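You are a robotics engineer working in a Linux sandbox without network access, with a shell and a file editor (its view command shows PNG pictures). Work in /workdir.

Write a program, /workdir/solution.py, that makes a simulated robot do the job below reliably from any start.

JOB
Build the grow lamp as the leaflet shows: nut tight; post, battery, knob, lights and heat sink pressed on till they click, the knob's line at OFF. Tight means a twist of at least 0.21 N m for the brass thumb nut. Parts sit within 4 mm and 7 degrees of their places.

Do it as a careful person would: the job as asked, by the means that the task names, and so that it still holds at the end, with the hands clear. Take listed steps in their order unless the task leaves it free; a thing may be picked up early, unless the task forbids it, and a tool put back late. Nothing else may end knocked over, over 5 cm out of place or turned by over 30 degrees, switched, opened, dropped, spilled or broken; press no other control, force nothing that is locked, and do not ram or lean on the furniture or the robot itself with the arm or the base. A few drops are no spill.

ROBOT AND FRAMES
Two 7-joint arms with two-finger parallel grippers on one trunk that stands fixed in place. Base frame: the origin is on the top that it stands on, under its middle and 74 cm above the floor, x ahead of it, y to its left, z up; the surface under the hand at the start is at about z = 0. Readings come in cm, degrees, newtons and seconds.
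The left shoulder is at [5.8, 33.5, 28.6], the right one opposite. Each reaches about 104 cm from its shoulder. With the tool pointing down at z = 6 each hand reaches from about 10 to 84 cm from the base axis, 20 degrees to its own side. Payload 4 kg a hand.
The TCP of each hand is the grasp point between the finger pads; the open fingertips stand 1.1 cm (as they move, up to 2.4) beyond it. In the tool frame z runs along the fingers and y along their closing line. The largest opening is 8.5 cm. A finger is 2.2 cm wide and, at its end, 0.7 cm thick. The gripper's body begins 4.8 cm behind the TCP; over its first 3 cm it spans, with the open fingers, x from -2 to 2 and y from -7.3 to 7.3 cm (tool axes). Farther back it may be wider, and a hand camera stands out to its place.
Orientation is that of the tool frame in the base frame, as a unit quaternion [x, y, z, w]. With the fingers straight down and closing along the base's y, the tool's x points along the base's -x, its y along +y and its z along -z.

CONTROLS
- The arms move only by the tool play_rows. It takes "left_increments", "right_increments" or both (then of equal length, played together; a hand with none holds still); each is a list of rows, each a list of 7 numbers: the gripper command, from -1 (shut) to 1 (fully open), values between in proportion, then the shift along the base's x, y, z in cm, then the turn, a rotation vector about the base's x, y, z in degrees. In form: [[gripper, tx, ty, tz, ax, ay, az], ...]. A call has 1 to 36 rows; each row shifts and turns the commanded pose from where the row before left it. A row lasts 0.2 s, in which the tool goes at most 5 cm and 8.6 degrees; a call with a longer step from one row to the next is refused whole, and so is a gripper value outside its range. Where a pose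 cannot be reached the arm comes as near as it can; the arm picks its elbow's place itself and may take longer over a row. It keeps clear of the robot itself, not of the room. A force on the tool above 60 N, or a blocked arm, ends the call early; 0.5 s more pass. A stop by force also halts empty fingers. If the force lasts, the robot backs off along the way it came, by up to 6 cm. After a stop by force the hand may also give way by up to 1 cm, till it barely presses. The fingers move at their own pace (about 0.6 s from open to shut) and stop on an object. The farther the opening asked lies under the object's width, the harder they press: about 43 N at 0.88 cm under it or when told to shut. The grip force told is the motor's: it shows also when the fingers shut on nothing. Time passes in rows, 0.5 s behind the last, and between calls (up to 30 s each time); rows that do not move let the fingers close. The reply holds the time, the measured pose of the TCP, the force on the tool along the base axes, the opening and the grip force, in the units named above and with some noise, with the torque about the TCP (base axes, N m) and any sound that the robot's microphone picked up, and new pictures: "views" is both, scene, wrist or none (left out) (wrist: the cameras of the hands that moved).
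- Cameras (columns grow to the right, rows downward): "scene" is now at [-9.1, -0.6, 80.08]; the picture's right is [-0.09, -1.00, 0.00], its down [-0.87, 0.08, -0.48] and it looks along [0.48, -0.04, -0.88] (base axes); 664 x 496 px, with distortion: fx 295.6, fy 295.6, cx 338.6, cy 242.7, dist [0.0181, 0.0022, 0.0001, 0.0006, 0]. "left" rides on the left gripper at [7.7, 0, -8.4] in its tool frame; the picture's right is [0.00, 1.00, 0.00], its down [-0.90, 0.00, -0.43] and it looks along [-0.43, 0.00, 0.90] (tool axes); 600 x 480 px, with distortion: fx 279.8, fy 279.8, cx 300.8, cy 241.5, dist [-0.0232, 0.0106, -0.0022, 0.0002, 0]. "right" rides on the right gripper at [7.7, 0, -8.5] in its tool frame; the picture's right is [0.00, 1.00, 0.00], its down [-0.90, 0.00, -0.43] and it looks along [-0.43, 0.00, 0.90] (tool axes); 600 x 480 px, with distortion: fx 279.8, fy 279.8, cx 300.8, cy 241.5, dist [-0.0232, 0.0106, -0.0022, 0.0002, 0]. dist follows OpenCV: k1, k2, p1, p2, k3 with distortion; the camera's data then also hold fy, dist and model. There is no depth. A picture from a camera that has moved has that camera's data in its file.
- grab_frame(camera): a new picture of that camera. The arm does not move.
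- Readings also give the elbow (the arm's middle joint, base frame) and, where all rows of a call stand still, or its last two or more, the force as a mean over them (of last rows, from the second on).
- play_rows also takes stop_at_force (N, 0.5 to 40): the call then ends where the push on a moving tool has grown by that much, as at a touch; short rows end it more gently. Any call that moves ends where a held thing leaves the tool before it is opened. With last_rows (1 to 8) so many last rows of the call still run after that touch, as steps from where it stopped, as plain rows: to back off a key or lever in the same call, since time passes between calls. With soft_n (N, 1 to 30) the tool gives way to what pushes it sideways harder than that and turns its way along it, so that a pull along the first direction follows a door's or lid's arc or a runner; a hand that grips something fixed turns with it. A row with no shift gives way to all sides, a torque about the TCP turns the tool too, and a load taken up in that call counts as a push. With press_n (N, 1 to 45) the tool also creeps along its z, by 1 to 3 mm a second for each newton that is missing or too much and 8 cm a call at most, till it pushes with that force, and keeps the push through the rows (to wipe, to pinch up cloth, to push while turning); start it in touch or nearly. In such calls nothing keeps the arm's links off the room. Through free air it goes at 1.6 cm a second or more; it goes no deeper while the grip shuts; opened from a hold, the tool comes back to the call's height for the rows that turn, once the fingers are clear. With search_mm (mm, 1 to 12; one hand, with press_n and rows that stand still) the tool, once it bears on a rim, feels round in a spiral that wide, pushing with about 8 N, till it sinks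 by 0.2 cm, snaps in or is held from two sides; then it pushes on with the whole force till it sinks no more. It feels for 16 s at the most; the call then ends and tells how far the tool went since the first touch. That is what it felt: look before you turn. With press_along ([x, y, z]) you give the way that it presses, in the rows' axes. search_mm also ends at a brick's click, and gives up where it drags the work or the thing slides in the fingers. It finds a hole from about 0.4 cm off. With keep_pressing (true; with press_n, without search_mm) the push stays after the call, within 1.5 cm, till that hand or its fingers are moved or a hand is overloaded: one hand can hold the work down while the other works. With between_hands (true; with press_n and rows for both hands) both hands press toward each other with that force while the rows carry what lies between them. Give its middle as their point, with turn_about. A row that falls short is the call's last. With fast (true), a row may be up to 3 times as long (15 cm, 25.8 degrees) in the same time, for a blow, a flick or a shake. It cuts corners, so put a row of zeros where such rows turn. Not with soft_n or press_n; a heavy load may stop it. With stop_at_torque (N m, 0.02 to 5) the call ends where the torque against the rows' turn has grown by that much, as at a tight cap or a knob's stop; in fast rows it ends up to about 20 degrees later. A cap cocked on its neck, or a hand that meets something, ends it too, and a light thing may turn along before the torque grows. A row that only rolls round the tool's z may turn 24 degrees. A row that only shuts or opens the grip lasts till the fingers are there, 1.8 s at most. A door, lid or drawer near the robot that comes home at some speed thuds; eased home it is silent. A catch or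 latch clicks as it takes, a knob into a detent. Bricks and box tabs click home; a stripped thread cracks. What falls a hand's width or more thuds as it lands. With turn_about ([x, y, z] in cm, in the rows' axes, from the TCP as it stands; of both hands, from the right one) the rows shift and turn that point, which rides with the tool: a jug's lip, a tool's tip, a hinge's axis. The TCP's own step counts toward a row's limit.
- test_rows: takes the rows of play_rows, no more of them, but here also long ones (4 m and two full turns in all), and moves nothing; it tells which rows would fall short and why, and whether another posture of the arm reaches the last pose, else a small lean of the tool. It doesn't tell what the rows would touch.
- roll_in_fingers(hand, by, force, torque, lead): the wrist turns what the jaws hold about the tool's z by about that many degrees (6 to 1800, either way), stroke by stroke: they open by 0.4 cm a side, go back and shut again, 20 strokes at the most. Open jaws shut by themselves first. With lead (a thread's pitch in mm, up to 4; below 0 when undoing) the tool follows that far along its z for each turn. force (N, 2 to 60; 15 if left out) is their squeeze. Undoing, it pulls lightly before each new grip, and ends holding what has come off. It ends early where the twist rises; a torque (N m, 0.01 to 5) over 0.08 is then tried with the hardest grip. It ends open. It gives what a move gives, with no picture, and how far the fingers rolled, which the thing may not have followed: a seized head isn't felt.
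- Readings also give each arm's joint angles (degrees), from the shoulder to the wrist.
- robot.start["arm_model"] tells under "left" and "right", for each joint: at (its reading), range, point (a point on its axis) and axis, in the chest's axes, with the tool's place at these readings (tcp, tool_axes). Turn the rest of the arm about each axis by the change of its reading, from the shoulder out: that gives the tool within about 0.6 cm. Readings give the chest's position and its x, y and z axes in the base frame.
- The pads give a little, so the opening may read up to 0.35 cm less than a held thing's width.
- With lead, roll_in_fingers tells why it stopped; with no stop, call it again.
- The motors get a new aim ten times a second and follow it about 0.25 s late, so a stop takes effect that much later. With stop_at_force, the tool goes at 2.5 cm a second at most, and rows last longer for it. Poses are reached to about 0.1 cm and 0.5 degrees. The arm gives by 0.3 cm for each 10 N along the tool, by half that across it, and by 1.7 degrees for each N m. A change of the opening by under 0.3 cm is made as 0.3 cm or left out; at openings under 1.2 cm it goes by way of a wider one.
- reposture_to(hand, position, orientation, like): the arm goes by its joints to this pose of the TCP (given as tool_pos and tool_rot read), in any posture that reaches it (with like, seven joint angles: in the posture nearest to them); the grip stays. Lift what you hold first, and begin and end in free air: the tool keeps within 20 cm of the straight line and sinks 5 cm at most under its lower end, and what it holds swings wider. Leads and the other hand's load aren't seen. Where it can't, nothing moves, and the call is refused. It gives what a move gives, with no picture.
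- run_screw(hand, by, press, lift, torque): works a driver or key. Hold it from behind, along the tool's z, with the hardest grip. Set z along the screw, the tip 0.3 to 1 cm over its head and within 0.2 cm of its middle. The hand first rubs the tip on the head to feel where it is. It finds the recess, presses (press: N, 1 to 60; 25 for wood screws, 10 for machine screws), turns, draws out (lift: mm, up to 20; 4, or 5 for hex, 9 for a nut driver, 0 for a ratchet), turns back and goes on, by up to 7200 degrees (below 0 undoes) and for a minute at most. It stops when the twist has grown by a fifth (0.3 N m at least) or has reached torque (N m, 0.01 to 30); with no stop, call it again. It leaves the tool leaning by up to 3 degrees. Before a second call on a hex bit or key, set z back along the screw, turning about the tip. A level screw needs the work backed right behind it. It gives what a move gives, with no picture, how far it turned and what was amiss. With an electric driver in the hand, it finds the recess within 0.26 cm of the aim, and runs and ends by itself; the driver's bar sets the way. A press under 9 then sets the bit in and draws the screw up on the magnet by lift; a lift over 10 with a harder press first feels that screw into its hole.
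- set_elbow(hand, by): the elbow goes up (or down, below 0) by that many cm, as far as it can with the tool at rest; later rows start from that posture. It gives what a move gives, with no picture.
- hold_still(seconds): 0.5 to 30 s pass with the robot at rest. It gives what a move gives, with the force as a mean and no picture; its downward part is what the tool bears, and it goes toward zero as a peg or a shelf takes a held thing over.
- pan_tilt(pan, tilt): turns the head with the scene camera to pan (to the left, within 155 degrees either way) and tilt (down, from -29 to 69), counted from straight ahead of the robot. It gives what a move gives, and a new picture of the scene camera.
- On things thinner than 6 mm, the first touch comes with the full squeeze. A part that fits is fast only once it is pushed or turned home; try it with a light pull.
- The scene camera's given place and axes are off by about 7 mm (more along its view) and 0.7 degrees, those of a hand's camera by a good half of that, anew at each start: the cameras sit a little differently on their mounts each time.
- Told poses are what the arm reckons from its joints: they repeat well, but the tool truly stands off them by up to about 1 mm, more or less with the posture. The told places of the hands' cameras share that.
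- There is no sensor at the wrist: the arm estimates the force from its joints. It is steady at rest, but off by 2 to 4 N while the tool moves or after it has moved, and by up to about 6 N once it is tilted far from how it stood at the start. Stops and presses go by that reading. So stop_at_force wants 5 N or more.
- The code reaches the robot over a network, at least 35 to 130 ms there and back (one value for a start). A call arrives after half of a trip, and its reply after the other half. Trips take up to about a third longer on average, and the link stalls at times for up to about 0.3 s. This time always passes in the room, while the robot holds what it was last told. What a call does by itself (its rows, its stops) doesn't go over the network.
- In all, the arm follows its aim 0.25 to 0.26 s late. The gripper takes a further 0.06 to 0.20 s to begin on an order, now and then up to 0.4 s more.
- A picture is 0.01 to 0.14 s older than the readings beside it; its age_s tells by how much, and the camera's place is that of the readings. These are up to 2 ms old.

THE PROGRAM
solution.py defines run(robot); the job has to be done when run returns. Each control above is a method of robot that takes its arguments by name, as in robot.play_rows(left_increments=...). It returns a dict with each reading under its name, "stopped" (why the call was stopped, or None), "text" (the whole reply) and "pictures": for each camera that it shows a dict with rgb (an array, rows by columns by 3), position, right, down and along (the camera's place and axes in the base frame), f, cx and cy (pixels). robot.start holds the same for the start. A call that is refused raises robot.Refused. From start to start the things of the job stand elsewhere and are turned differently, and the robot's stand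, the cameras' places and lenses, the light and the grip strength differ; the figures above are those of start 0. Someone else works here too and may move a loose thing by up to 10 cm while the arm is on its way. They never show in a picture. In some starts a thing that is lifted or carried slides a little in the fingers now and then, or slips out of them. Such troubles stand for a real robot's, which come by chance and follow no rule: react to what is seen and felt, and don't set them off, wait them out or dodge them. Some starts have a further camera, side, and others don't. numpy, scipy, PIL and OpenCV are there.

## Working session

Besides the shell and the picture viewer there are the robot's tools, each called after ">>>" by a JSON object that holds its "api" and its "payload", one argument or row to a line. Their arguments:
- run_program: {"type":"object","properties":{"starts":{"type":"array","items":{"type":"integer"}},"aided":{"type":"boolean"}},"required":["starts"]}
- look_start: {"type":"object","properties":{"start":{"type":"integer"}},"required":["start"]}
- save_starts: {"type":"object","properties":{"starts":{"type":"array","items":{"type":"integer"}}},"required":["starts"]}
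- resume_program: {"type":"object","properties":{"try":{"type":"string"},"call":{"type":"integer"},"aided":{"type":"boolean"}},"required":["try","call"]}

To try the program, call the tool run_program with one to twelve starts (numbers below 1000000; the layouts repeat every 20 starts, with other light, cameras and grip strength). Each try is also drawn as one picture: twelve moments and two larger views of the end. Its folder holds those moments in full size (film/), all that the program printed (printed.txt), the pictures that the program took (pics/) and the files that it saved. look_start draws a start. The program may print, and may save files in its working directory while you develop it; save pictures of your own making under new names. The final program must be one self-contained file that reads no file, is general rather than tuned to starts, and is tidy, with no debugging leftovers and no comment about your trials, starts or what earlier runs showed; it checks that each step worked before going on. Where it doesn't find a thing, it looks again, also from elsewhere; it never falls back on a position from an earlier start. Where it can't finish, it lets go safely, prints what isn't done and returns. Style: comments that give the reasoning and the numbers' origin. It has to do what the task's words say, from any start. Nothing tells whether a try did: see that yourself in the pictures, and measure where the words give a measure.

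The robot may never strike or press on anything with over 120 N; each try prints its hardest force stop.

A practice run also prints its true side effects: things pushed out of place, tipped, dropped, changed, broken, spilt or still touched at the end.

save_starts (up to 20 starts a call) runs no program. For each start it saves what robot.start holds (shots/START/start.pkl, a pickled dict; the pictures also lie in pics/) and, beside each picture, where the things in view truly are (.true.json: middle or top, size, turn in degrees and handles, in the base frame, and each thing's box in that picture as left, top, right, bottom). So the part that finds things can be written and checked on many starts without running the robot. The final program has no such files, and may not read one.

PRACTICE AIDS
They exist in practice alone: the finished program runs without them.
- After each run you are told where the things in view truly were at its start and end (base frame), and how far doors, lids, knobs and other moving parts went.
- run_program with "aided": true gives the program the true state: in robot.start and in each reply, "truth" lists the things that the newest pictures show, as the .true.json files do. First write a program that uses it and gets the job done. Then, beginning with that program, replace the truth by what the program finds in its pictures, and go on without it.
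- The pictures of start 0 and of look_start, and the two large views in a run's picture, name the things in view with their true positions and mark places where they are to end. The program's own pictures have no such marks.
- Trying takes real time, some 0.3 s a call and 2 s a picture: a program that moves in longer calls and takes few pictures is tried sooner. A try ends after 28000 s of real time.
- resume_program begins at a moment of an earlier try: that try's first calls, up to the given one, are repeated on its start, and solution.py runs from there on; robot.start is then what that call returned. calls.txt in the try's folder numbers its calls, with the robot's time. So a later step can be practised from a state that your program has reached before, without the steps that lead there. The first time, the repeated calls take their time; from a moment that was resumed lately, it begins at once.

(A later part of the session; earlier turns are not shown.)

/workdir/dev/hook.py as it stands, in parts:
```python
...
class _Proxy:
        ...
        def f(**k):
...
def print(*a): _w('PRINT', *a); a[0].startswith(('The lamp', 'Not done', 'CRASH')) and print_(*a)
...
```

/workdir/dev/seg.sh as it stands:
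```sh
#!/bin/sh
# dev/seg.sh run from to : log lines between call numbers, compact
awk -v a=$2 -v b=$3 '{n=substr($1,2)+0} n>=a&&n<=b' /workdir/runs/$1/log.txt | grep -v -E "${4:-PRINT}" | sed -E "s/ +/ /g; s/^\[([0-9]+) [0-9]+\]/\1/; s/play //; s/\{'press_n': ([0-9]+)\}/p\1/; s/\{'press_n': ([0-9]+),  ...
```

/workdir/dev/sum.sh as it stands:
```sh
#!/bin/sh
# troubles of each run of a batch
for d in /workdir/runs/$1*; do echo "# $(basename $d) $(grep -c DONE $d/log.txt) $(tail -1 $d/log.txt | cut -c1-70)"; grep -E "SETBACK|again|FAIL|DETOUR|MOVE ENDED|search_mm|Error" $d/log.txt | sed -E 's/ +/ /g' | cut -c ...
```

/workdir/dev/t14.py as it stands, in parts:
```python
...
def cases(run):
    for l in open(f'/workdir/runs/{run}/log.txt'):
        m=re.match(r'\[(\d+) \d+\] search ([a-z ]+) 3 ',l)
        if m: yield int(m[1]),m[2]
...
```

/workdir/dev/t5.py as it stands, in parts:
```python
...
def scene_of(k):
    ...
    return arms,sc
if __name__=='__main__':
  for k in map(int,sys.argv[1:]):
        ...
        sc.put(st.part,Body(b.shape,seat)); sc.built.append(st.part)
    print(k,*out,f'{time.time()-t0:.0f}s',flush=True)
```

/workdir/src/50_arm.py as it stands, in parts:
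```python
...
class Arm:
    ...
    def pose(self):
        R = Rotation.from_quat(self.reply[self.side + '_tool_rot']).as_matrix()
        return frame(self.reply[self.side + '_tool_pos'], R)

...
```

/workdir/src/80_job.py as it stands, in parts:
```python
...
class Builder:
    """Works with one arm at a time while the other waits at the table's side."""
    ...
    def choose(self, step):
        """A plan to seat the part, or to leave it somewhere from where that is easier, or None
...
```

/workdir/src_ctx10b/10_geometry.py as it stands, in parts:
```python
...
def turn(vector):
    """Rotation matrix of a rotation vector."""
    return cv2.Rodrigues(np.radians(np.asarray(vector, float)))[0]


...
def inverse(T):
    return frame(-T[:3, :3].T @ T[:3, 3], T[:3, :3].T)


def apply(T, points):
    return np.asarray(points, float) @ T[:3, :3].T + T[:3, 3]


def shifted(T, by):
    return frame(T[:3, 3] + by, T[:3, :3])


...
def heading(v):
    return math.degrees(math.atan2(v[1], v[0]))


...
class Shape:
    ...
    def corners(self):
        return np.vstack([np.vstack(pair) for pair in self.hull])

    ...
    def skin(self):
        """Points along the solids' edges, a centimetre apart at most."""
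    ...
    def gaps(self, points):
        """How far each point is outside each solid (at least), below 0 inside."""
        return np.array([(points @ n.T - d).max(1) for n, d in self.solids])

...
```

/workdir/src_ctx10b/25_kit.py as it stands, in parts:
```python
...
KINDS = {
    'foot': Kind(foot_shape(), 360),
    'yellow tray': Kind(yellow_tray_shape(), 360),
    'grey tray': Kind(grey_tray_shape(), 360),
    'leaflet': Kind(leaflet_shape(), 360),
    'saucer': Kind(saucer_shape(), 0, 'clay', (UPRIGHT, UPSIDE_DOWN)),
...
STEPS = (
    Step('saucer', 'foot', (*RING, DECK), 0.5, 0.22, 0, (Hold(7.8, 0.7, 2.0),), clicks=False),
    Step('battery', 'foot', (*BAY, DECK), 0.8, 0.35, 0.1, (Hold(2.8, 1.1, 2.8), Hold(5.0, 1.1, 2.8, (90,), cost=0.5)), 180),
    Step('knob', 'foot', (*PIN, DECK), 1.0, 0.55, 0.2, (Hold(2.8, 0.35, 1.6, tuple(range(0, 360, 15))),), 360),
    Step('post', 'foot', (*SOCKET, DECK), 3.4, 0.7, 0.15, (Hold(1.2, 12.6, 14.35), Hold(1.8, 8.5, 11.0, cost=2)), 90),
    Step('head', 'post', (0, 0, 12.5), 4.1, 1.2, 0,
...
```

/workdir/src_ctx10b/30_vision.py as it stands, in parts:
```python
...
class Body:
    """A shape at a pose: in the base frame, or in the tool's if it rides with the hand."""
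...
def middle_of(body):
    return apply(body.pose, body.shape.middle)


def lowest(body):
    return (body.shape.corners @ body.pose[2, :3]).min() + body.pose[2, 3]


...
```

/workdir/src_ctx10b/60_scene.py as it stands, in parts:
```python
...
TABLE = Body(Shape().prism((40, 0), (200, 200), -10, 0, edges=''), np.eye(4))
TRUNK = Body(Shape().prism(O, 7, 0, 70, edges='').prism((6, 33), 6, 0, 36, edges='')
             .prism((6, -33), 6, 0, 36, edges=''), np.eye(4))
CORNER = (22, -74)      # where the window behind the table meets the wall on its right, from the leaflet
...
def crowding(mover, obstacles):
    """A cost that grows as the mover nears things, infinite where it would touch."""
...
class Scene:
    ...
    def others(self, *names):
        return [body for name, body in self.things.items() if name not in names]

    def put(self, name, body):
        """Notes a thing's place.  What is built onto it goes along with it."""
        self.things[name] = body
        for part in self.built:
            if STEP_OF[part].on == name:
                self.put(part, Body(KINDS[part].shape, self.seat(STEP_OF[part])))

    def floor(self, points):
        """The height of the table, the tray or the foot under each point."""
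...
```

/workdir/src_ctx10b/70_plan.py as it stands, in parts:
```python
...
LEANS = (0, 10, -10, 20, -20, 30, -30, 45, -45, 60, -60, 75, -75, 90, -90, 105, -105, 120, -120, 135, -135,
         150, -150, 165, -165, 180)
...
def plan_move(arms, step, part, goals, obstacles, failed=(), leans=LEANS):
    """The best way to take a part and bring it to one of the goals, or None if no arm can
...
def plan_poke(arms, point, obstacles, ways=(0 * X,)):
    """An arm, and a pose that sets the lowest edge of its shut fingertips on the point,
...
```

>>> {"api": "run_program", "payload": {
  "starts": [58,69,70,71,72,73,74,75,76,77],
  "aided": true
}}

```text
start 58: the program ran to its end; ended at 987 s after 326 calls; force stops 0; side effects: none; picture: runs/039_start58/film.png
truly, at the start (base frame, cm): lamp foot middle [27.0, -1.7, 2.3], turned -179.0 degrees; clay saucer middle [35.6, 32.9, 1.4], turned -90.0 degrees; white lamp head middle [36.7, -29.6, 1.4], turned -88.0 degrees; black spacer middle [20.6, 34.5, 0.8], turned -90.0 degrees; green battery middle [20.5, 21.5, 1.8], turned -90.0 degrees; timer knob middle [26.8, 33.9, 1.3], turned -90.0 degrees; square lamp post middle [30.5, 22.9, 8.7], turned -90.0 degrees; brass thumb nut middle [20.6, 28.5, 1.1], turned -90.0 degrees; red plug-in light middle [25.5, -20.6, 1.5], turned -59.0 degrees; blue plug-in light middle [22.8, -31.5, 1.5], turned -171.0 degrees; white plug-in light middle [18.0, -41.6, 1.5], turned 150.0 degrees; black heat sink middle [28.4, -30.0, 1.6], turned -88.0 degrees; grow lamp leaflet middle [55.5, -2.0, 13.3], turned -90.0 degrees; yellow lamp tray middle [28.6, 28.4, 1.7], turned -90.0 degrees; blue towel middle [21.9, 52.0, 2.0], its own corners [[20.0, 52.3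, 0.1], [13.5, 47.8, 1.2], [30.0, 46.6, 1.5], [36.3, 48.4, 0.1]], 21% lying open; grey lamp tray middle [29.2, -30.0, 0.7], turned -88.0 degrees
truly, at the end (base frame, cm): lamp foot middle [27.0, -1.7, 2.3], turned -179.0 degrees; clay saucer middle [25.6, -3.7, 2.2], turned 115.0 degrees; white lamp head middle [28.1, -4.0, 14.7], turned 180.0 degrees; green battery middle [34.4, 2.6, 2.6], turned -179.0 degrees; timer knob middle [18.4, 2.4, 2.1], turned -179.0 degrees; brass thumb nut middle [35.5, -4.0, 17.2], turned -141.0 degrees; black heat sink middle [25.6, -4.0, 16.3], turned 180.0 degrees; tube plug middle [49.3, -62.0, 0.7], turned 90.0 degrees; tube plug middle [49.3, -63.9, 0.7], turned 90.0 degrees; tube plug middle [49.3, -65.8, 0.7], turned 90.0 degrees; blue towel middle [21.9, 52.0, 2.0], its own corners [[20.0, 52.3, 0.1], [13.5, 47.8, 1.2], [30.0, 46.6, 1.5], [36.3, 48.4, 0.1]], 21% lying open; tube plug middle [49.3, -67.7, 0.7], turned 90.0 degrees; tube plug middle [49.3, -69.6, 0.7], turned 90.0 degrees; drip tube middle [21.5, -62.0, 0.2]; tube plug middle [49.3, -71.5, 0.7], turned 90.0 degrees; drip tube middle [21.5, -63.9, 0.2]
The lamp is built.

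start 69: the program ran to its end; ended at 923 s after 315 calls; force stops 0; side effects: none; picture: runs/039_start69/film.png
truly, at the start (base frame, cm): lamp foot middle [27.7, -2.5, 2.3], turned -122.0 degrees; clay saucer middle [35.9, 30.6, 1.4], turned -90.0 degrees; white lamp head middle [37.5, -30.9, 1.4], turned -90.0 degrees; black spacer middle [20.9, 32.1, 0.8], turned -90.0 degrees; green battery middle [21.0, 19.1, 1.8], turned -90.0 degrees; timer knob middle [27.1, 31.6, 1.3], turned -90.0 degrees; square lamp post middle [31.0, 20.6, 8.7], turned -90.0 degrees; brass thumb nut middle [20.9, 26.1, 1.1], turned -90.0 degrees; red plug-in light middle [21.5, -24.5, 1.5], turned -90.0 degrees; blue plug-in light middle [21.5, -31.0, 1.5], turned -90.0 degrees; white plug-in light middle [23.3, -42.2, 1.5], turned 106.0 degrees; black heat sink middle [29.2, -31.0, 1.6], turned -90.0 degrees; grow lamp leaflet middle [55.5, -2.0, 13.3], turned -90.0 degrees; yellow lamp tray middle [28.9, 26.1, 1.7], turned -90.0 degrees; grey lamp tray middle [30.0, -31.0, 0.7], turned -90.0 degrees; blue towel middle [21.9, 52.0, 2.0], its own corners [[20.0, 52.3, 0.1], [13.4, 47.8, 1.2], [30.0, 46.6, 1.5], [36.3, 48.4, 0.1]], 21% lying open
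truly, at the end (base frame, cm): lamp foot middle [20.2, -1.3, 2.3], turned -121.0 degrees; clay saucer middle [21.2, -3.6, 2.2], turned -109.0 degrees; white lamp head middle [22.8, -1.6, 14.7], turned -122.0 degrees; black spacer middle [26.9, 4.7, 16.1], turned -91.0 degrees; green battery middle [20.5, 7.3, 2.6], turned -121.0 degrees; timer knob middle [12.2, -6.4, 2.1], turned -121.0 degrees; square lamp post middle [26.8, 4.7, 9.5], turned -31.0 degrees; brass thumb nut middle [26.8, 4.6, 17.2], turned -134.0 degrees; black heat sink middle [21.5, -3.8, 16.3], turned -122.0 degrees; tube plug middle [49.3, -62.0, 0.7], turned 90.0 degrees; tube plug middle [49.3, -63.9, 0.7], turned 90.0 degrees; tube plug middle [49.3, -65.8, 0.7], turned 90.0 degrees; blue towel middle [21.9, 52.0, 2.0], its own corners [[20.0, 52.3, 0.1], [13.4, 47.8, 1.2], [30.0, 46.6, 1.5], [36.3, 48.4, 0.1]], 21% lying open; tube plug middle [49.3, -67.7, 0.7], turned 90.0 degrees; tube plug middle [49.3, -69.6, 0.7], turned 90.0 degrees; drip tube middle [21.5, -62.0, 0.2]
The lamp is built.

start 70: the program ran to its end; ended at 890 s after 310 calls; force stops 0; side effects: none; picture: runs/039_start70/film.png
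truly, at the start (base frame, cm): lamp foot middle [33.8, -12.4, 2.3], turned -27.0 degrees; clay saucer middle [42.0, 21.5, 1.4], turned -90.0 degrees; white lamp head middle [42.2, -42.8, 1.4], turned -90.0 degrees; black spacer middle [27.0, 23.0, 0.8], turned -90.0 degrees; green battery middle [27.0, 10.0, 1.8], turned -90.0 degrees; timer knob middle [33.2, 22.5, 1.3], turned -90.0 degrees; square lamp post middle [37.0, 11.5, 8.7], turned -90.0 degrees; brass thumb nut middle [27.0, 17.0, 1.1], turned -90.0 degrees; red plug-in light middle [27.9, -39.9, 1.5], turned 31.0 degrees; blue plug-in light middle [28.3, -45.8, 1.5], turned -65.0 degrees; white plug-in light middle [25.2, -53.6, 1.5], turned -107.0 degrees; black heat sink middle [33.9, -42.8, 1.6], turned -90.0 degrees; grow lamp leaflet middle [60.5, -12.0, 13.3], turned -90.0 degrees; yellow lamp tray middle [35.0, 17.0, 1.7], turned -90.0 degrees; grey lamp tray middle [34.7, -42.8, 0.7], turned -90.0 degrees
truly, at the end (base frame, cm): lamp foot middle [33.9, -12.4, 2.3], turned -27.0 degrees; clay saucer middle [36.1, -11.3, 2.2], turned -126.0 degrees; white lamp head middle [34.0, -9.8, 14.7], turned -27.0 degrees; green battery middle [25.3, -12.8, 2.6], turned -27.0 degrees; timer knob middle [39.6, -20.0, 2.1], turned -27.0 degrees; square lamp post middle [27.4, -6.4, 9.5], turned 63.0 degrees; brass thumb nut middle [27.4, -6.4, 17.2], turned 96.0 degrees; black heat sink middle [36.3, -10.9, 16.3], turned -28.0 degrees; grey lamp tray middle [34.7, -42.8, 0.7], turned -90.0 degrees; blue towel middle [26.9, 42.0, 2.0], its own corners [[25.0, 42.3, 0.1], [18.5, 37.8, 1.2], [35.0, 36.6, 1.5], [41.3, 38.4, 0.1]], 21% lying open; drip tube middle [26.5, -72.0, 0.2]; drip tube middle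 [26.5, -73.9, 0.2]; tube plug middle [54.3, -72.0, 0.7], turned 90.0 degrees; drip tube middle [26.5, -75.8, 0.2]; tube plug middle [54.3, -73.9, 0.7], turned 90.0 degrees; drip tube middle [26.5, -77.7, 0.2]
The lamp is built.

start 71: the program ran to its end; ended at 835 s after 291 calls; force stops 0; side effects: none; picture: runs/039_start71/film.png
truly, at the start (base frame, cm): lamp foot middle [25.4, -5.6, 2.3], turned -162.0 degrees; clay saucer middle [35.4, 31.4, 1.4], turned -87.0 degrees; white lamp head middle [37.5, -30.9, 1.4], turned -90.0 degrees; green battery middle [21.0, 19.2, 1.8], turned -87.0 degrees; square lamp post middle [30.9, 21.2, 8.7], turned -87.0 degrees; black heat sink middle [29.6, -32.4, 1.6], turned 81.0 degrees; grow lamp leaflet middle [55.5, -2.0, 13.3], turned -90.0 degrees; grey lamp tray middle [30.0, -31.0, 0.7], turned -90.0 degrees; yellow lamp tray middle [28.7, 26.6, 1.7], turned -87.0 degrees
truly, at the end (base frame, cm): lamp foot middle [25.4, -5.7, 2.3], turned -161.0 degrees; clay saucer middle [24.6, -8.1, 2.2], turned -85.0 degrees; white lamp head middle [27.3, -7.8, 14.7], turned -161.0 degrees; black spacer middle [34.3, -5.4, 16.1], turned -172.0 degrees; green battery middle [31.2, 0.7, 2.6], turned -162.0 degrees; timer knob middle [16.0, -4.4, 2.1], turned -162.0 degrees; square lamp post middle [34.3, -5.3, 9.5], turned -71.0 degrees; brass thumb nut middle [34.3, -5.3, 17.2], turned -125.0 degrees; black heat sink middle [24.8, -8.6, 16.3], turned 19.0 degrees; tube plug middle [49.3, -62.0, 0.7], turned 90.0 degrees; tube plug middle [49.3, -63.9, 0.7], turned 90.0 degrees; tube plug middle [49.3, -65.8, 0.7], turned 90.0 degrees; blue towel middle [21.9, 52.0, 2.0], its own corners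 [[20.0, 52.3, 0.1], [13.4, 47.8, 1.2], [30.0, 46.6, 1.5], [36.3, 48.4, 0.1]], 21% lying open; tube plug middle [49.3, -67.7, 0.7], turned 90.0 degrees; tube plug middle [49.3, -69.6, 0.7], turned 90.0 degrees; drip tube middle [21.5, -62.0, 0.2]
The lamp is built.

start 72: the program ran to its end; ended at 859 s after 295 calls; force stops 0; side effects: none; picture: runs/039_start72/film.png
truly, at the start (base frame, cm): lamp foot middle [37.1, 2.1, 2.3], turned -76.0 degrees; clay saucer middle [42.0, 36.5, 1.4], turned -90.0 degrees; white lamp head middle [42.5, -25.9, 1.4], turned -90.0 degrees; black spacer middle [27.0, 38.0, 0.8], turned -90.0 degrees; green battery middle [27.0, 25.0, 1.8], turned -90.0 degrees; timer knob middle [33.2, 37.5, 1.3], turned -90.0 degrees; square lamp post middle [37.0, 26.5, 8.7], turned -90.0 degrees; brass thumb nut middle [27.0, 32.0, 1.1], turned -90.0 degrees; red plug-in light middle [26.5, -19.5, 1.5], turned -90.0 degrees; blue plug-in light middle [26.5, -26.0, 1.5], turned -90.0 degrees; white plug-in light middle [27.6, -43.6, 1.1], turned -18.0 degrees; black heat sink middle [34.7, -28.4, 1.6], turned 104.0 degrees; yellow lamp tray middle [35.0, 32.0, 1.7], turned -90.0 degrees; grow lamp leaflet middle [60.5, 3.0, 13.3], turned -90.0 degrees; blue towel middle [26.9, 57.0, 2.0], its own corners [[25.0, 57.3, 0.1], [18.4, 52.8, 1.2], [35.0, 51.6, 1.5], [41.3, 53.4, 0.1]], 21% lying open; grey lamp tray middle [35.0, -26.0, 0.7], turned -90.0 degrees
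truly, at the end (base frame, cm): lamp foot middle [37.2, 2.1, 2.3], turned -76.0 degrees; clay saucer middle [39.5, 1.1, 2.2], turned -150.0 degrees; white lamp head middle [39.3, 3.7, 14.7], turned -77.0 degrees; green battery middle [31.3, 8.3, 2.6], turned -76.0 degrees; timer knob middle [35.1, -7.2, 2.1], turned -77.0 degrees; square lamp post middle [37.6, 10.9, 9.5], turned -167.0 degrees; brass thumb nut middle [37.6, 10.9, 17.2], turned 44.0 degrees; black heat sink middle [39.9, 1.2, 16.3], turned 103.0 degrees; blue towel middle [26.9, 57.0, 2.0], its own corners [[25.0, 57.3, 0.1], [18.4, 52.8, 1.2], [35.0, 51.6, 1.5], [41.3, 53.4, 0.1]], 21% lying open; drip tube middle [26.5, -57.0, 0.2]; drip tube middle [26.5, -58.9, 0.2]; drip tube middle [26.5, -60.8, 0.2]; drip tube middle [26.5, -62.7, 0.2]; drip tube middle [26.5, -64.6, 0.2]; drip tube middle [26.5, -66.5, 0.2]; tube plug middle [54.3, -57.0, 0.7], turned 90.0 degrees
The lamp is built.

start 73: the program ran to its end; ended at 820 s after 289 calls; force stops 0; side effects: none; picture: runs/039_start73/film.png
truly, at the start (base frame, cm): lamp foot middle [30.1, -8.1, 2.3], turned 169.0 degrees; clay saucer middle [37.0, 26.5, 1.4], turned -90.0 degrees; white lamp head middle [37.5, -35.9, 1.4], turned -90.0 degrees; black spacer middle [22.0, 28.0, 0.8], turned -90.0 degrees; green battery middle [22.0, 15.0, 1.8], turned -90.0 degrees; timer knob middle [28.2, 27.5, 1.3], turned -90.0 degrees; square lamp post middle [32.0, 16.5, 8.7], turned -90.0 degrees; brass thumb nut middle [22.0, 22.0, 1.1], turned -90.0 degrees; red plug-in light middle [21.5, -29.5, 1.5], turned -90.0 degrees; blue plug-in light middle [21.5, -36.0, 1.5], turned -90.0 degrees; black heat sink middle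 [29.2, -36.0, 1.6], turned -90.0 degrees; grow lamp leaflet middle [56.1, -12.6, 13.3], turned -90.0 degrees; grey lamp tray middle [30.0, -36.0, 0.7], turned -90.0 degrees; yellow lamp tray middle [30.0, 22.0, 1.7], turned -90.0 degrees
truly, at the end (base frame, cm): lamp foot middle [30.1, -8.2, 2.3], turned 169.0 degrees; clay saucer middle [28.3, -9.9, 2.2], turned -118.0 degrees; white lamp head middle [30.6, -10.9, 14.7], turned 169.0 degrees; green battery middle [38.2, -5.5, 2.6], turned 169.0 degrees; timer knob middle [22.5, -2.4, 2.1], turned 168.0 degrees; square lamp post middle [37.9, -12.3, 9.5], turned 79.0 degrees; brass thumb nut middle [37.9, -12.3, 17.2], turned -159.0 degrees; black heat sink middle [28.1, -10.4, 16.3], turned -11.0 degrees; tube plug middle [49.3, -67.0, 0.7], turned 90.0 degrees; tube plug middle [49.3, -68.9, 0.7], turned 90.0 degrees; blue towel middle [21.9, 47.0, 2.0], its own corners [[20.0, 47.3, 0.1], [13.5, 42.8, 1.2], [30.0, 41.6, 1.5], [36.3, 43.4, 0.1]], 21% lying open; tube plug middle [49.3, -70.8, 0.7], turned 90.0 degrees; tube plug middle [49.3, -72.7, 0.7], turned 90.0 degrees; drip tube middle [21.5, -67.0, 0.2]; tube plug middle [49.3, -74.6, 0.7], turned 90.0 degrees; drip tube middle [21.5, -68.9, 0.2]
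The lamp is built.

start 74: the program ran to its end; ended at 804 s after 285 calls; force stops 0; side effects: none; picture: runs/039_start74/film.png
truly, at the start (base frame, cm): lamp foot middle [25.7, -9.2, 2.3], turned -16.0 degrees; clay saucer middle [35.9, 27.8, 1.4], turned -86.0 degrees; white lamp head middle [37.5, -35.9, 1.4], turned -90.0 degrees; black spacer middle [20.9, 28.4, 0.8], turned -86.0 degrees; green battery middle [21.7, 15.4, 1.8], turned -86.0 degrees; timer knob middle [27.1, 28.3, 1.3], turned -86.0 degrees; square lamp post middle [31.6, 17.5, 8.7], turned -86.0 degrees; brass thumb nut middle [21.3, 22.4, 1.1], turned -86.0 degrees; red plug-in light middle [24.4, -26.6, 1.5], turned 73.0 degrees; blue plug-in light middle [21.5, -36.0, 1.5], turned -90.0 degrees; white plug-in light middle [29.5, -53.8, 1.1], turned -18.0 degrees; black heat sink middle [29.0, -40.2, 1.6], turned 114.0 degrees; grow lamp leaflet middle [56.0, -6.9, 13.3], turned -90.0 degrees; yellow lamp tray middle [29.2, 22.9, 1.7], turned -86.0 degrees; grey lamp tray middle [30.0, -36.0, 0.7], turned -90.0 degrees
truly, at the end (base frame, cm): lamp foot middle [25.7, -9.2, 2.3], turned -16.0 degrees; clay saucer middle [27.7, -7.7, 2.2], turned -177.0 degrees; white lamp head middle [25.3, -6.6, 14.7], turned -17.0 degrees; black spacer middle [18.2, -4.4, 16.1], turned 167.0 degrees; green battery middle [17.3, -11.2, 2.6], turned 163.0 degrees; timer knob middle [32.7, -15.6, 2.1], turned -16.0 degrees; square lamp post middle [18.2, -4.5, 9.5], turned 74.0 degrees; brass thumb nut middle [18.2, -4.5, 17.2], turned -55.0 degrees; red plug-in light middle [24.1, -6.2, 15.2], turned 156.0 degrees; blue plug-in light middle [27.8, -7.3, 15.3],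 turned -115.0 degrees; black heat sink middle [27.8, -7.3, 16.3], turned 163.0 degrees; tube plug middle [49.3, -67.0, 0.7], turned 90.0 degrees; tube plug middle [49.3, -68.9, 0.7], turned 90.0 degrees; blue towel middle [21.9, 47.0, 2.0], its own corners [[20.0, 47.3, 0.1], [13.5, 42.8, 1.2], [30.0, 41.6, 1.5], [36.3, 43.4, 0.1]], 21% lying open; tube plug middle [49.3, -70.8, 0.7], turned 90.0 degrees; tube plug middle [49.3, -72.7, 0.7], turned 90.0 degrees
The lamp is built.

start 75: the program ran to its end; ended at 850 s after 292 calls; force stops 0; side effects: none; picture: runs/039_start75/film.png
truly, at the start (base frame, cm): lamp foot middle [31.6, -12.9, 2.3], turned -137.0 degrees; clay saucer middle [40.4, 23.2, 1.4], turned -88.0 degrees; white lamp head middle [42.2, -40.9, 1.4], turned -89.0 degrees; black spacer middle [25.4, 24.1, 0.8], turned -88.0 degrees; green battery middle [25.9, 11.1, 1.8], turned -88.0 degrees; timer knob middle [31.6, 23.9, 1.3], turned -88.0 degrees; square lamp post middle [35.9, 13.0, 8.7], turned -88.0 degrees; brass thumb nut middle [25.6, 18.1, 1.1], turned -88.0 degrees; red plug-in light middle [28.6, -30.9, 1.5], turned 45.0 degrees; blue plug-in light middle [28.7, -41.8, 1.5], turned 12.0 degrees; white plug-in light middle [28.2, -51.7, 1.7], turned -160.0 degrees; black heat sink middle [33.9, -41.1, 1.6], turned -89.0 degrees; yellow lamp tray middle [33.6, 18.5, 1.7], turned -88.0 degrees; grow lamp leaflet middle [60.5, -12.0, 13.3], turned -90.0 degrees; grey lamp tray middle [34.7, -41.1, 0.7], turned -89.0 degrees; blue towel middle [26.9, 42.0, 2.0], its own corners [[25.0, 42.3, 0.1], [18.5, 37.8, 1.2], [35.0, 36.6, 1.5], [41.3, 38.4, 0.1]], 21% lying open
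truly, at the end (base frame, cm): lamp foot middle [31.7, -12.9, 2.3], turned -137.0 degrees; clay saucer middle [32.0, -15.4, 2.2], turned -89.0 degrees; white lamp head middle [34.2, -14.0, 14.7], turned -137.0 degrees; black spacer middle [39.7, -8.8, 16.1], turned -120.0 degrees; green battery middle [34.2, -4.7, 2.6], turned -137.0 degrees; timer knob middle [22.6, -15.7, 2.1], turned -137.0 degrees; square lamp post middle [39.6, -8.9, 9.5], turned -46.0 degrees; brass thumb nut middle [39.6, -8.9, 17.2], turned -14.0 degrees; red plug-in light middle [35.1, -13.1, 15.2], turned 175.0 degrees; blue plug-in light middle [32.3, -15.7, 15.3], turned 67.0 degrees; white plug-in light middle [29.5, -18.3, 15.2], turned -29.0 degrees; black heat sink middle [32.3, -15.7, 16.3], turned 43.0 degrees; blue towel middle [26.9, 42.0, 2.0], its own corners [[25.0, 42.3, 0.1], [18.5, 37.8, 1.2], [35.0, 36.6, 1.5], [41.3, 38.4, 0.1]], 21% lying open; grey lamp tray middle [34.7, -41.1, 0.7], turned -89.0 degrees; drip tube middle [26.5, -72.0, 0.2]; drip tube middle [26.5, -73.9, 0.2]
The lamp is built.

start 76: the program ran to its end; ended at 1050 s after 335 calls; force stops 0; side effects: none; picture: runs/039_start76/film.png
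truly, at the start (base frame, cm): lamp foot middle [28.1, -10.5, 2.3], turned -21.0 degrees; clay saucer middle [37.0, 26.5, 1.4], turned -90.0 degrees; white lamp head middle [37.5, -35.9, 1.4], turned -90.0 degrees; black spacer middle [22.0, 28.0, 0.8], turned -90.0 degrees; green battery middle [22.0, 15.0, 1.8], turned -90.0 degrees; timer knob middle [28.2, 27.5, 1.3], turned -90.0 degrees; square lamp post middle [32.0, 16.5, 8.7], turned -90.0 degrees; brass thumb nut middle [22.0, 22.0, 1.1], turned -90.0 degrees; red plug-in light middle [21.5, -29.5, 1.5], turned -90.0 degrees; blue plug-in light middle [21.5, -36.0, 1.5], turned -90.0 degrees; white plug-in light middle [23.9, -43.6, 1.5], turned -95.0 degrees; black heat sink middle [29.2, -36.0, 1.6], turned -90.0 degrees; grow lamp leaflet middle [55.5, -7.0, 13.3], turned -90.0 degrees; yellow lamp tray middle [30.0, 22.0, 1.7], turned -90.0 degrees; grey lamp tray middle [30.0, -36.0, 0.7], turned -90.0 degrees
truly, at the end (base frame, cm): lamp foot middle [28.1, -10.5, 2.3], turned -21.0 degrees; clay saucer middle [30.3, -9.2, 2.2], turned -37.0 degrees; white lamp head middle [28.0, -7.8, 14.7], turned -21.0 degrees; black spacer middle [21.1, -5.0, 16.1], turned 156.0 degrees; green battery middle [19.6, -11.7, 2.6], turned 159.0 degrees; timer knob middle [34.5, -17.5, 2.1], turned -21.0 degrees; square lamp post middle [21.1, -5.1, 9.5], turned -111.0 degrees; brass thumb nut middle [21.1, -5.1, 17.2], turned -54.0 degrees; black heat sink middle [30.4, -8.7, 16.3], turned -22.0 degrees; tube plug middle [49.3, -67.0, 0.7], turned 90.0 degrees; tube plug middle [49.3, -68.9, 0.7], turned 90.0 degrees; blue towel middle [21.9, 47.0, 2.0], its own corners [[20.0, 47.3, 0.1], [13.5, 42.8, 1.2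], [30.0, 41.6, 1.5], [36.3, 43.4, 0.1]], 21% lying open; tube plug middle [49.3, -70.8, 0.7], turned 90.0 degrees; tube plug middle [49.3, -72.7, 0.7], turned 90.0 degrees; drip tube middle [21.5, -67.0, 0.2]; tube plug middle [49.3, -74.6, 0.7], turned 90.0 degrees
The lamp is built.

start 77: the program ran to its end; ended at 964 s after 339 calls; force stops 0; side effects: none; picture: runs/039_start77/film.png
truly, at the start (base frame, cm): lamp foot middle [31.3, 3.5, 2.3], turned -179.0 degrees; clay saucer middle [41.4, 35.6, 1.4], turned -92.0 degrees; white lamp head middle [42.5, -25.9, 1.4], turned -90.0 degrees; black spacer middle [26.5, 37.7, 0.8], turned -92.0 degrees; green battery middle [26.0, 24.7, 1.8], turned -92.0 degrees; timer knob middle [32.7, 36.9, 1.3], turned -92.0 degrees; square lamp post middle [36.1, 25.8, 8.7], turned -92.0 degrees; brass thumb nut middle [26.3, 31.7, 1.1], turned -92.0 degrees; red plug-in light middle [26.4, -15.7, 1.5], turned 29.0 degrees; blue plug-in light middle [26.5, -26.0, 1.5], turned -90.0 degrees; white plug-in light middle [23.1, -42.0, 1.1], turned 32.0 degrees; black heat sink middle [34.2, -26.0, 1.6], turned -90.0 degrees; blue towel middle [26.9, 57.0, 2.0], its own corners [[25.0, 57.3, 0.1], [18.5, 52.8, 1.2], [35.0, 51.6, 1.5], [41.3, 53.4, 0.1]], 21% lying open; grow lamp leaflet middle [61.1, 4.4, 13.3], turned -91.0 degrees; yellow lamp tray middle [34.3, 31.4, 1.7], turned -92.0 degrees; grey lamp tray middle [35.0, -26.0, 0.7], turned -90.0 degrees
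truly, at the end (base frame, cm): lamp foot middle [27.4, 10.6, 2.3], turned -177.0 degrees; clay saucer middle [26.0, 8.5, 2.2], turned -134.0 degrees; white lamp head middle [28.6, 8.2, 14.7], turned -177.0 degrees; green battery middle [34.7, 15.2, 2.6], turned -177.0 degrees; timer knob middle [18.7, 14.3, 2.1], turned -177.0 degrees; square lamp post middle [36.0, 8.6, 9.5], turned 3.0 degrees; brass thumb nut middle [36.0, 8.6, 17.2], turned -57.0 degrees; black heat sink middle [26.0, 8.1, 16.3], turned 3.0 degrees; blue towel middle [26.9, 57.0, 2.0], its own corners [[25.0, 57.3, 0.1], [18.5, 52.8, 1.2], [35.0, 51.6, 1.5], [41.3, 53.4, 0.1]], 21% lying open; drip tube middle [26.5, -57.0, 0.2]; drip tube middle [26.5, -58.9, 0.2]; drip tube middle [26.5, -60.8, 0.2]; drip tube middle [26.5, -62.7, 0.2]; drip tube middle [26.5, -64.6, 0.2]; drip tube middle [26.5, -66.5, 0.2]; tube plug middle [54.3, -57.0, 0.7], turned 90.0 degrees
The lamp is built.
```

```bash
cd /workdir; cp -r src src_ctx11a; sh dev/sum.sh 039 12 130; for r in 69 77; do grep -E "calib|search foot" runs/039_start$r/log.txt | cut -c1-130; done
```

```text
# 039_start58 11 [326 986] PRINT The lamp is built.
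[51 194] follow saucer 1 FAIL [35.99 33.11 1.4 ] y-0.1 t0.0 s0.05 T[35.9, 35.9, 1.4] y-90 t0
[57 208] again saucer T[35.9, 35.9, 1.4] y-90 t0 cpu 73 mb 412
[93 311] play r {'press_n': 12.0, 'search_mm': 3} the right tool went since the first touch: [0.0, -0.05, -0.53] | heard: snap | s
[125 372] MOVE ENDED [35.64 -7.63 21.6 ] [31.4 21.14 19.88] [ 80.9 46.9 36.3 61.3 -26. 79.1 -49.4]
[126 373] MOVE ENDED [30.53 22.87 18.13] [30.65 23.08 19.38] [ 81.3 48.7 35.6 58.4 -26.5 79.3 -51.3]
[126 373] !! SETBACK in route it slipped out of the fingers
[127 374] MOVE ENDED [30.65 23.08 22.38] [30.52 22.85 21.18] [ 80.9 48. 35.6 56.1 -25.7 82.5 -52.2]
[163 463] again: saucer checked [ 0.07 -0.05 0.03 0. ] T[25.6, -3.7, 2.2] y115 t0
# 039_start69 11 [315 922] PRINT The lamp is built.
[39 134] follow foot 2 FAIL [27.38 -2.5 2.34] y-122.0 t0.2 s0.11 T[20.2, -1.3, 2.3] y-121 t0
# 039_start70 11 [310 890] PRINT The lamp is built.
[109 317] play l {'press_n': 12.0, 'search_mm': 3} the left tool went since the first touch: [-0.07, 0.11, -0.65] | heard: snap | 
[157 417] follow head 1 FAIL [ 42.34 -42.87 1.39] y-89.4 t0.1 s0.10 T[44.7, -45.6, 1.4] y-90 t0
[163 430] again head T[44.7, -45.6, 1.4] y-90 t0 cpu 103 mb 416
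[258 792] play r {'press_n': 12.0, 'search_mm': 3} the right tool went since the first touch: [0.0, 0.1, -0.11] | stopped in row 7
# 039_start71 11 [291 835] PRINT The lamp is built.
# 039_start72 11 [295 859] PRINT The lamp is built.
# 039_start73 11 [289 820] PRINT The lamp is built.
[100 269] play r {'press_n': 12.0, 'search_mm': 3} the right tool went since the first touch: [0.06, -0.08, -0.76] | stopped in ro
# 039_start74 11 [285 804] PRINT The lamp is built.
# 039_start75 11 [292 850] PRINT The lamp is built.
[97 279] play l {'press_n': 12.0, 'search_mm': 3} the left tool went since the first touch: [-0.04, 0.09, -0.77] | stopped in row 
[234 714] == PLAN white light right DETOUR cost 7.6 slant 47 open 4.4
[250 755] again white light T[43.9, -1.0, 1.1] y169 t0 cpu 95 mb 413
# 039_start76 11 [335 1050] PRINT The lamp is built.
[65 201] follow battery 1 FAIL [21.96 14.81 1.81] y88.9 t0.0 s0.06 T[27.5, 15.6, 1.8] y-85 t0
[77 241] again battery T[27.5, 15.6, 1.8] y-85 t0 cpu 88 mb 419
[95 325] again battery T[27.6, 15.6, 1.8] y-85 t0 cpu 154 mb 419
[100 368] MOVE ENDED [25.36 19.46 5.13] [26.6 17.55 5.63] [ 74.9 47.5 12.5 83.9 -11.7 50.1 -18.9]
[113 408] again battery T[27.0, 16.5, 1.8] y-85 t0 cpu 214 mb 419
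[145 493] again: saucer checked [ 0.05 -0.03 0.03 0. ] T[30.3, -9.1, 2.2] y-37 t0
# 039_start77 11 [339 964] PRINT The lamp is built.
[41 137] follow foot 2 FAIL [31.17 3.93 2.33] y179.9 t0.0 s0.07 T[27.4, 10.7, 2.3] y-177 t0
[144 396] play l {'press_n': 12.0, 'search_mm': 3} the left tool went since the first touch: [-0.34, 0.16, -0.98] | stopped in row
[35 90] search foot 8 [27.82 -2.66  2.23] y-121.3 t1.0 s0.67 T[27.7, -2.5, 2.3] y-122 t0
[35 90] calib right 0.75 [-0.01 -0.06  0.29  0.21 -0.07  0.06]
[35 90] calib left 0.71 [ 0.4   0.01 -0.01  0.31 -0.15  0.05]
[45 148] search foot 3 [20.19 -1.15  2.  ] y-121.1 t1.0 s0.73 T[20.2, -1.3, 2.3] y-121 t0
[63 194] calib left 0.72 [ 0.32 -0.08 -0.11  0.14 -0.08  0.  ]
[88 267] calib right 0.76 [-0.19 -0.03  0.26  0.25  0.24  0.14]
[35 90] search foot 8 [31.33  3.3   1.91] y-179.3 t1.0 s0.61 T[31.3, 3.5, 2.3] y-179 t0
[35 90] calib right 0.72 [-0.24 -0.11 -0.34 -0.14  0.06  0.16]
[35 90] calib left 0.69 [ 0.31  0.27 -0.86  0.42 -0.05 -0.2 ]
[49 156] search foot 3 [27.31 10.39  1.93] y-176.0 t0.6 s0.69 T[27.4, 10.7, 2.3] y-177 t0
[67 199] calib left 0.71 [ 0.29  0.25 -0.93  0.4  -0.03 -0.16]
[90 268] calib right 0.68 [-0.1  -0.14 -0.26 -0.2  -0.14 -0.07]
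```

```bash
cd /workdir; sh dev/seg.sh 039_start58 116 160 | cut -c1-200; echo; sh dev/seg.sh 039_start76 62 135 | cut -c1-200
```

```text
116 foot 1 ok [27.04 -1.75 2.29] y-179.1 t0.1 s0.79 T[27.0 -1.7 2.3] y-179 t0
116 knob 1 ok [18.48 2.38 2.15] y-179.0 t0.0 s0.75 T[18.4 2.4 2.1] y-179 t0
116 misfit [0.06 0.05 0.03 0.1]
116 DONE knob T[18.4 2.4 2.1] y-179 t0 cpu 87 mb 412
116 == PLAN post right direct cost 0.4 slant 0 open 3.0
118 post 1 ok [30.62 22.87 8.7] y-0.4 t0.1 s0.61 T[30.5 22.9 8.7] y-90 t0
120 post 1 ok [30.57 22.86 8.66] y-0.6 t0.1 s0.69 T[30.5 22.9 8.7] y-90 t0
120 post 2 ok [30.58 22.86 8.68] y-0.5 t0.2 s0.65 T[30.5 22.9 8.7] y-90 t0
124 held [30.58 22.88 9.6] y-0.9 t0.3 s0.63 tool [-0.01 0.01 6.81] T[30.6 22.9 9.7] y-90 t0
125 r {}  the held thing left the tool [31.4 21.14 19.88] F [1.3 -1.2 -1.1] w 0.0
125 MOVE ENDED [35.64 -7.63 21.6] [31.4 21.14 19.88] [80.9 46.9 36.3 61.3 -26. 79.1 -49.4]
126 MOVE ENDED [30.53 22.87 18.13] [30.65 23.08 19.38] [81.3 48.7 35.6 58.4 -26.5 79.3 -51.3]
126 !! SETBACK in route it slipped out of the fingers
127 MOVE ENDED [30.65 23.08 22.38] [30.52 22.85 21.18] [80.9 48. 35.6 56.1 -25.7 82.5 -52.2]
133 search post 3 [30.56 22.87 8.71] y-0.6 t0.1 s0.69 | [16.33 15.31 0.97] y-91.9 t88.2 s0.38 T[30.5 22.9 8.7] y-90 t0
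133 == PLAN post right direct cost 0.4 slant 0 open 3.0
135 post 1 ok [30.58 22.9 8.69] y-0.4 t0.1 s0.62 T[30.5 22.9 8.7] y-90 t0
137 post 1 ok [30.57 22.83 8.69] y-0.0 t0.1 s0.74 T[30.5 22.9 8.7] y-90 t0
137 post 2 ok [30.58 22.85 8.7] y0.1 t0.1 s0.66 T[30.5 22.9 8.7] y-90 t0
140 held [30.59 22.85 9.67] y-0.9 t0.2 s0.67 tool [-0.03 -0.01 6.76] T[30.6 22.9 9.7] y-90 t0
142 held [35.76 -7.66 14.77] y-88.9 t0.2 s0.66 tool [-0.02 -0. 6.77] T[35.7 -7.6 14.8] y-179 t0
142 foot 1 ok [27.09 -1.7 2.29] y-179.5 t0.1 s0.63 T[27.0 -1.7 2.3] y-179 t0
144 held [35.71 -4.1 13.83] y-89.3 t0.3 s0.68 tool [-0.02 0. 6.78] T[35.7 -4.1 13.9] y-179 t0
144 foot 2 ok [27.07 -1.68 2.27] y-179.5 t0.2 s0.64 T[27.0 -1.7 2.3] y-179 t0
146 held [35.65 -4.13 13.78] y-89.1 t0.1 s0.68 tool [-0.01 0.01 6.79] T[35.6 -4.1 13.8] y-179 t0
146 foot 3 ok [27.06 -1.67 2.28] y-179.5 t0.2 s0.66 T[27.0 -1.7 2.3] y-179 t0
146 lined [35.63 -4.09 16.29]
148 r {'press_n': 8.0} [35.69 -4.08 17.77] F [2.3 -1.5 -0.3] w 1.2
149 r {'press_n': 8.0} [35.69 -4.09 16.39] F [-0.2 -2.0 9.1] w 1.2
150 r {'press_n': 8.0} [35.7 -4.08 16.39] F [-0.2 -1.3 7.4] w 1.2
151 r {'press_n': 18.0} [35.72 -4.08 16.37] F [-0.6 -1.8 17.3] w 1.2
152 r {'press_n': 28.0} heard: snap [35.58 -4.05 16.23] F [-3.6 -4.8 26.5] w 1.2
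155 foot 1 ok [27.06 -1.72 2.28] y-179.3 t0.1 s0.66 T[27.0 -1.7 2.3] y-179 t0
155 post 1 ok [35.58 -4.09 9.5] y-89.6 t0.0 s0.68 T[35.5 -4.0 9.5] y-179 t0
155 misfit [0.03 0. 0.03 -0.3]
155 DONE post T[35.5 -4.0 9.5] y-179 t0 cpu 113 mb 412
159 repo r {} [25.96 -4.16 26.99] F [1.0 -0.9 -0.8] w 2.48

63 foot 1 ok [28.05 -10.4 2.23] y-21.1 t0.1 s0.78 T[28.1 -10.5 2.3] y-21 t0
63 saucer 1 ok [30.23 -9.07 2.23] y54.4 t0.0 s0.97 T[30.3 -9.2 2.2] y-37 t0
63 misfit [0.06 0.03 0.03 0.]
63 DONE saucer T[30.3 -9.2 2.2] y-37 t0 cpu 56 mb 419
63 == PLAN battery right direct cost 1.6 slant 0 open 4.6
65 battery 1 FAIL [21.96 14.81 1.81] y88.9 t0.0 s0.06 T[27.5 15.6 1.8] y-85 t0
71 search battery 3 [27.47 15.66 1.69] y94.9 t0.1 s0.87 | [28.49 16.8 1.78] y3.6 t0.0 s0.42 T[27.5 15.6 1.8] y-85 t0
77 search battery 3 [27.49 15.66 1.67] y94.9 t0.1 s0.85 | [27.23 16.5 2.81] y164.2 t90.0 s0.19 T[27.5 15.6 1.8] y-85 t0
77 again battery T[27.5 15.6 1.8] y-85 t0 cpu 88 mb 419
77 == NOGRIP battery
77 == DRAG right [27.45 15.36 5.74] slant 10 [-4. 0. 0.]
80 r {'press_n': 7.9} [27.41 15.33 5.76] F [1.1 -2.6 9.3] w 0.0
81 r {'press_n': 7.9} [27.41 15.33 5.76] F [1.3 -1.9 7.5] w 0.0
89 search battery 3 [27.52 15.68 1.68] y94.7 t0.0 s0.83 | [27.84 17.33 2.88] y-126.5 t90.1 s0.25 T[27.6 15.6 1.8] y-85 t0
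95 search battery 3 [27.54 15.67 1.69] y94.8 t0.1 s0.85 | [27.15 16.58 2.88] y158.9 t90.0 s0.16 T[27.6 15.6 1.8] y-85 t0
95 again battery T[27.6 15.6 1.8] y-85 t0 cpu 154 mb 419
95 == NOGRIP battery
95 == DRAG right [27.34 16.01 5.62] slant 0 [-2. 3.46 0.]
98 r {'press_n': 9.7} [27.36 16.0 5.62] F [1.3 -3.1 9.0] w 0.0
99 r {'press_n': 9.7} [27.36 16.0 5.62] F [1.0 -3.7 10.9] w 0.0
100 r {}  the force on the tool changed by as much as was asked; the commanded pose now lies on the row's line as far along as the tool got [26.6 17.55 5.63] F [1.2 -0.1 2.6] w 0.0
100 MOVE ENDED [25.36 19.46 5.13] [26.6 17.55 5.63] [74.9 47.5 12.5 83.9 -11.7 50.1 -18.9]
107 search battery 3 [27. 16.55 1.68] y94.3 t0.0 s0.82 | [27.31 17.93 2.81] y-52.3 t90.0 s0.25 T[27.0 16.5 1.8] y-85 t0
113 search battery 3 [27.01 16.54 1.65] y94.6 t0.1 s0.86 | [26.88 17.7 2.85] y79.2 t90.0 s0.23 T[27.0 16.5 1.8] y-85 t0
113 again battery T[27.0 16.5 1.8] y-85 t0 cpu 214 mb 419
113 == PLAN battery right direct cost 3.6 slant 20 open 6.8
115 battery 1 ok [27.11 16.46 1.79] y94.7 t0.1 s0.68 T[27.0 16.5 1.8] y-85 t0
117 battery 1 ok [27.15 16.46 1.79] y94.9 t0.3 s0.56 T[27.0 16.5 1.8] y-85 t0
117 battery 2 ok [27.13 16.46 1.79] y94.8 t0.4 s0.62 T[27.0 16.5 1.8] y-85 t0
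121 held [27.11 16.46 2.77] y94.6 t0.9 s0.47 tool [0.19 -0.02 1.81] T[27.0 16.5 2.8] y-85 t0
123 held [22.83 -12.91 5.3] y-20.6 t0.5 s0.73 tool [0.21 -0.02 1.83] T[22.9 -12.9 5.4] y159 t1
123 foot 1 ok [28.06 -10.42 2.25] y-21.1 t0.1 s0.80 T[28.1 -10.5 2.3] y-21 t0
125 held [19.51 -11.64 4.29] y-21.3 t0.3 s0.76 tool [0.18 -0.01 1.86] T[19.6 -11.6 4.4] y159 t1
125 foot 2 ok [28.03 -10.43 2.22] y-21.2 t0.1 s0.80 T[28.1 -10.5 2.3] y-21 t0
125 lined [19.71 -11.15 4.4]
127 r {'press_n': 8.0} [19.69 -11.18 4.54] F [0.5 -2.5 0.6] w 5.0
128 r {'press_n': 8.0} [19.72 -11.17 4.44] F [0.1 -3.1 7.3] w 5.0
129 r {'press_n': 18.0} [19.73 -11.16 4.4] F [0.5 -4.4 15.4] w 5.0
130 r {'press_n': 28.0} [19.73 -11.16 4.39] F [-0.2 -4.5 26.7] w 5.0
135 r {'press_n': 10.9} [19.6 -11.63 6.52] F [-0.3 -2.1 10.5] w 0.0
```

```bash
cd /workdir/dev; cat > t42.py <<'EOF'
"""planner over random moves of the foot"""
from t5 import *
rng=np.random.default_rng(int(sys.argv[1]))
for it in range(int(sys.argv[2])):
    k=int(rng.integers(20)); arms,sc=scene_of(k); f=sc.things['foot']
    for kn in (sc,*arms): kn.corner=sc.things['leaflet'].pose[:2,3]+CORNER
    for _ in range(200):
        d=turn(rng.uniform(0,360)*Z)@X*rng.uniform(5,10); b=Body(f.shape,shifted(f.pose,d))
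        if crowding(b,[TRUNK]+sc.others('foot'))<np.inf: break
    else: continue
    sc.put('foot',b); out=[]; t0=time.time()
    for st in STEPS:
        seat=sc.seat(st); part=sc.things[st.part]; obs=sc.others(st.part)+[TABLE,TRUNK]
        if part.pose[2,2]>.7:
            p=plan_move(arms,st,part,[shifted(seat,st.proud*Z)@s for s in st.spins],obs,(),(0,) if st.part=='nut' else LEANS)
            if not p or p.cost>5: out.append(f"{st.part}:{p.cost:.1f}" if p else st.part+':NONE')
        sc.put(st.part,Body(part.shape,seat)); sc.built.append(st.part)
        if st.clicks:
            top=apply(seat,(0,0,part.shape.corners[:,2].max()))
            if plan_poke(arms,top+.2*Z,sc.others(st.part)+[TABLE,TRUNK])[0] is None: out.append(st.part+':NOPOKE')
    print(k,b.pose[:2,3].round(1),round(heading(b.pose[:3,0])),d[:2].round(1),*out,f'{time.time()-t0:.0f}s',flush=True)
EOF
(timeout 550 python t42.py 1 40 > /tmp/a1.txt 2>&1 &  timeout 550 python t42.py 2 40 > /tmp/a2.txt 2>&1; wait); cat /tmp/a1.txt /tmp/a2.txt | wc -l; cat /tmp/a1.txt /tmp/a2.txt | grep : | cut -c1-170
```

```text
80
4 [19.6 -1.7] 9 [-5.3 -2.2] spacer:6.1 nut:NONE 11s
4 [20.  -3.7] 9 [-4.9 -4.2] nut:NONE 10s
16 [19.9 -5. ] -21 [-8.2  5.5] nut:NONE 10s
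```

```bash
cd /workdir/dev; cat > t43.py <<'EOF'
"""choose() over random moves of a part; saves the NOGRIP cases"""
from t5 import *
def builder_of(k,name):
    arms,sc=scene_of(k); b=Builder.__new__(Builder); b.arms,b.scene,b.parked,b.failed,b.detours,b.drags=arms,sc,set(arms),[],0,[]
    for kn in (sc,*arms): kn.corner=sc.things['leaflet'].pose[:2,3]+CORNER
    for st in STEPS:
        if st.part==name: break
        sc.put(st.part,Body(KINDS[st.part].shape,sc.seat(st))); sc.built.append(st.part)
    return b
def gap(a,others):
    return min(min(o.shape.gaps(apply(inverse(o.pose)@a.pose,a.shape.skin[apply(a.pose,a.shape.skin)[:,2]>lowest(a)+.25])).min() for o in others),9)
if __name__=='__main__':
  rng=np.random.default_rng(int(sys.argv[1])); cases=[]
  for it in range(int(sys.argv[2])):
    k=int(rng.integers(20)); st=STEPS[rng.integers(11)]
    if st.part in ('post','spacer'): continue
    b=builder_of(k,st.part); f=b.scene.things[st.part]; floor=b.scene.floor(middle_of(f)[None])[0]
    oth=b.scene.others(st.part)
    for _ in range(100):
        d=turn(rng.uniform(0,360)*Z)@X*rng.uniform(3,10); p=Body(f.shape,shifted(f.pose,d))
        if (b.scene.floor(apply(p.pose,p.shape.corners))==floor).all() and crowding(Body(p.shape,shifted(p.pose,.3*Z)),oth)<np.inf and gap(Body(p.shape,shifted(p.pose,.5*Z)),oth)>.7: break
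    else: continue
    b.scene.put(st.part,p); t0=time.time(); plan,direct=b.choose(st)
    print(k,st.part,middle_of(p).round(1),'NOGRIP' if plan is None else f"{'' if direct else 'DETOUR'} {plan.cost:.1f}",f'{time.time()-t0:.0f}s',flush=True)
    if plan is None: cases.append((k,st.part,p.pose)); pickle.dump(cases,open(f'/tmp/nogrip{sys.argv[1]}.pkl','wb'))
EOF
(timeout 560 python t43.py 1 400 > /tmp/a1.txt 2>&1 &  timeout 560 python t43.py 2 400 > /tmp/a2.txt 2>&1; wait); cat /tmp/a1.txt /tmp/a2.txt | wc -l; cat /tmp/a1.txt /tmp/a2.txt | grep -c DETOUR;  cat /tmp/a1.txt /tmp/a2.txt | grep -E "NOGRIP|Error" | cut -c1-170
```

```text
631
10
18 battery [26.6 24.6  1.8] NOGRIP 8s
1 battery [27.9 23.   1.8] NOGRIP 9s
```

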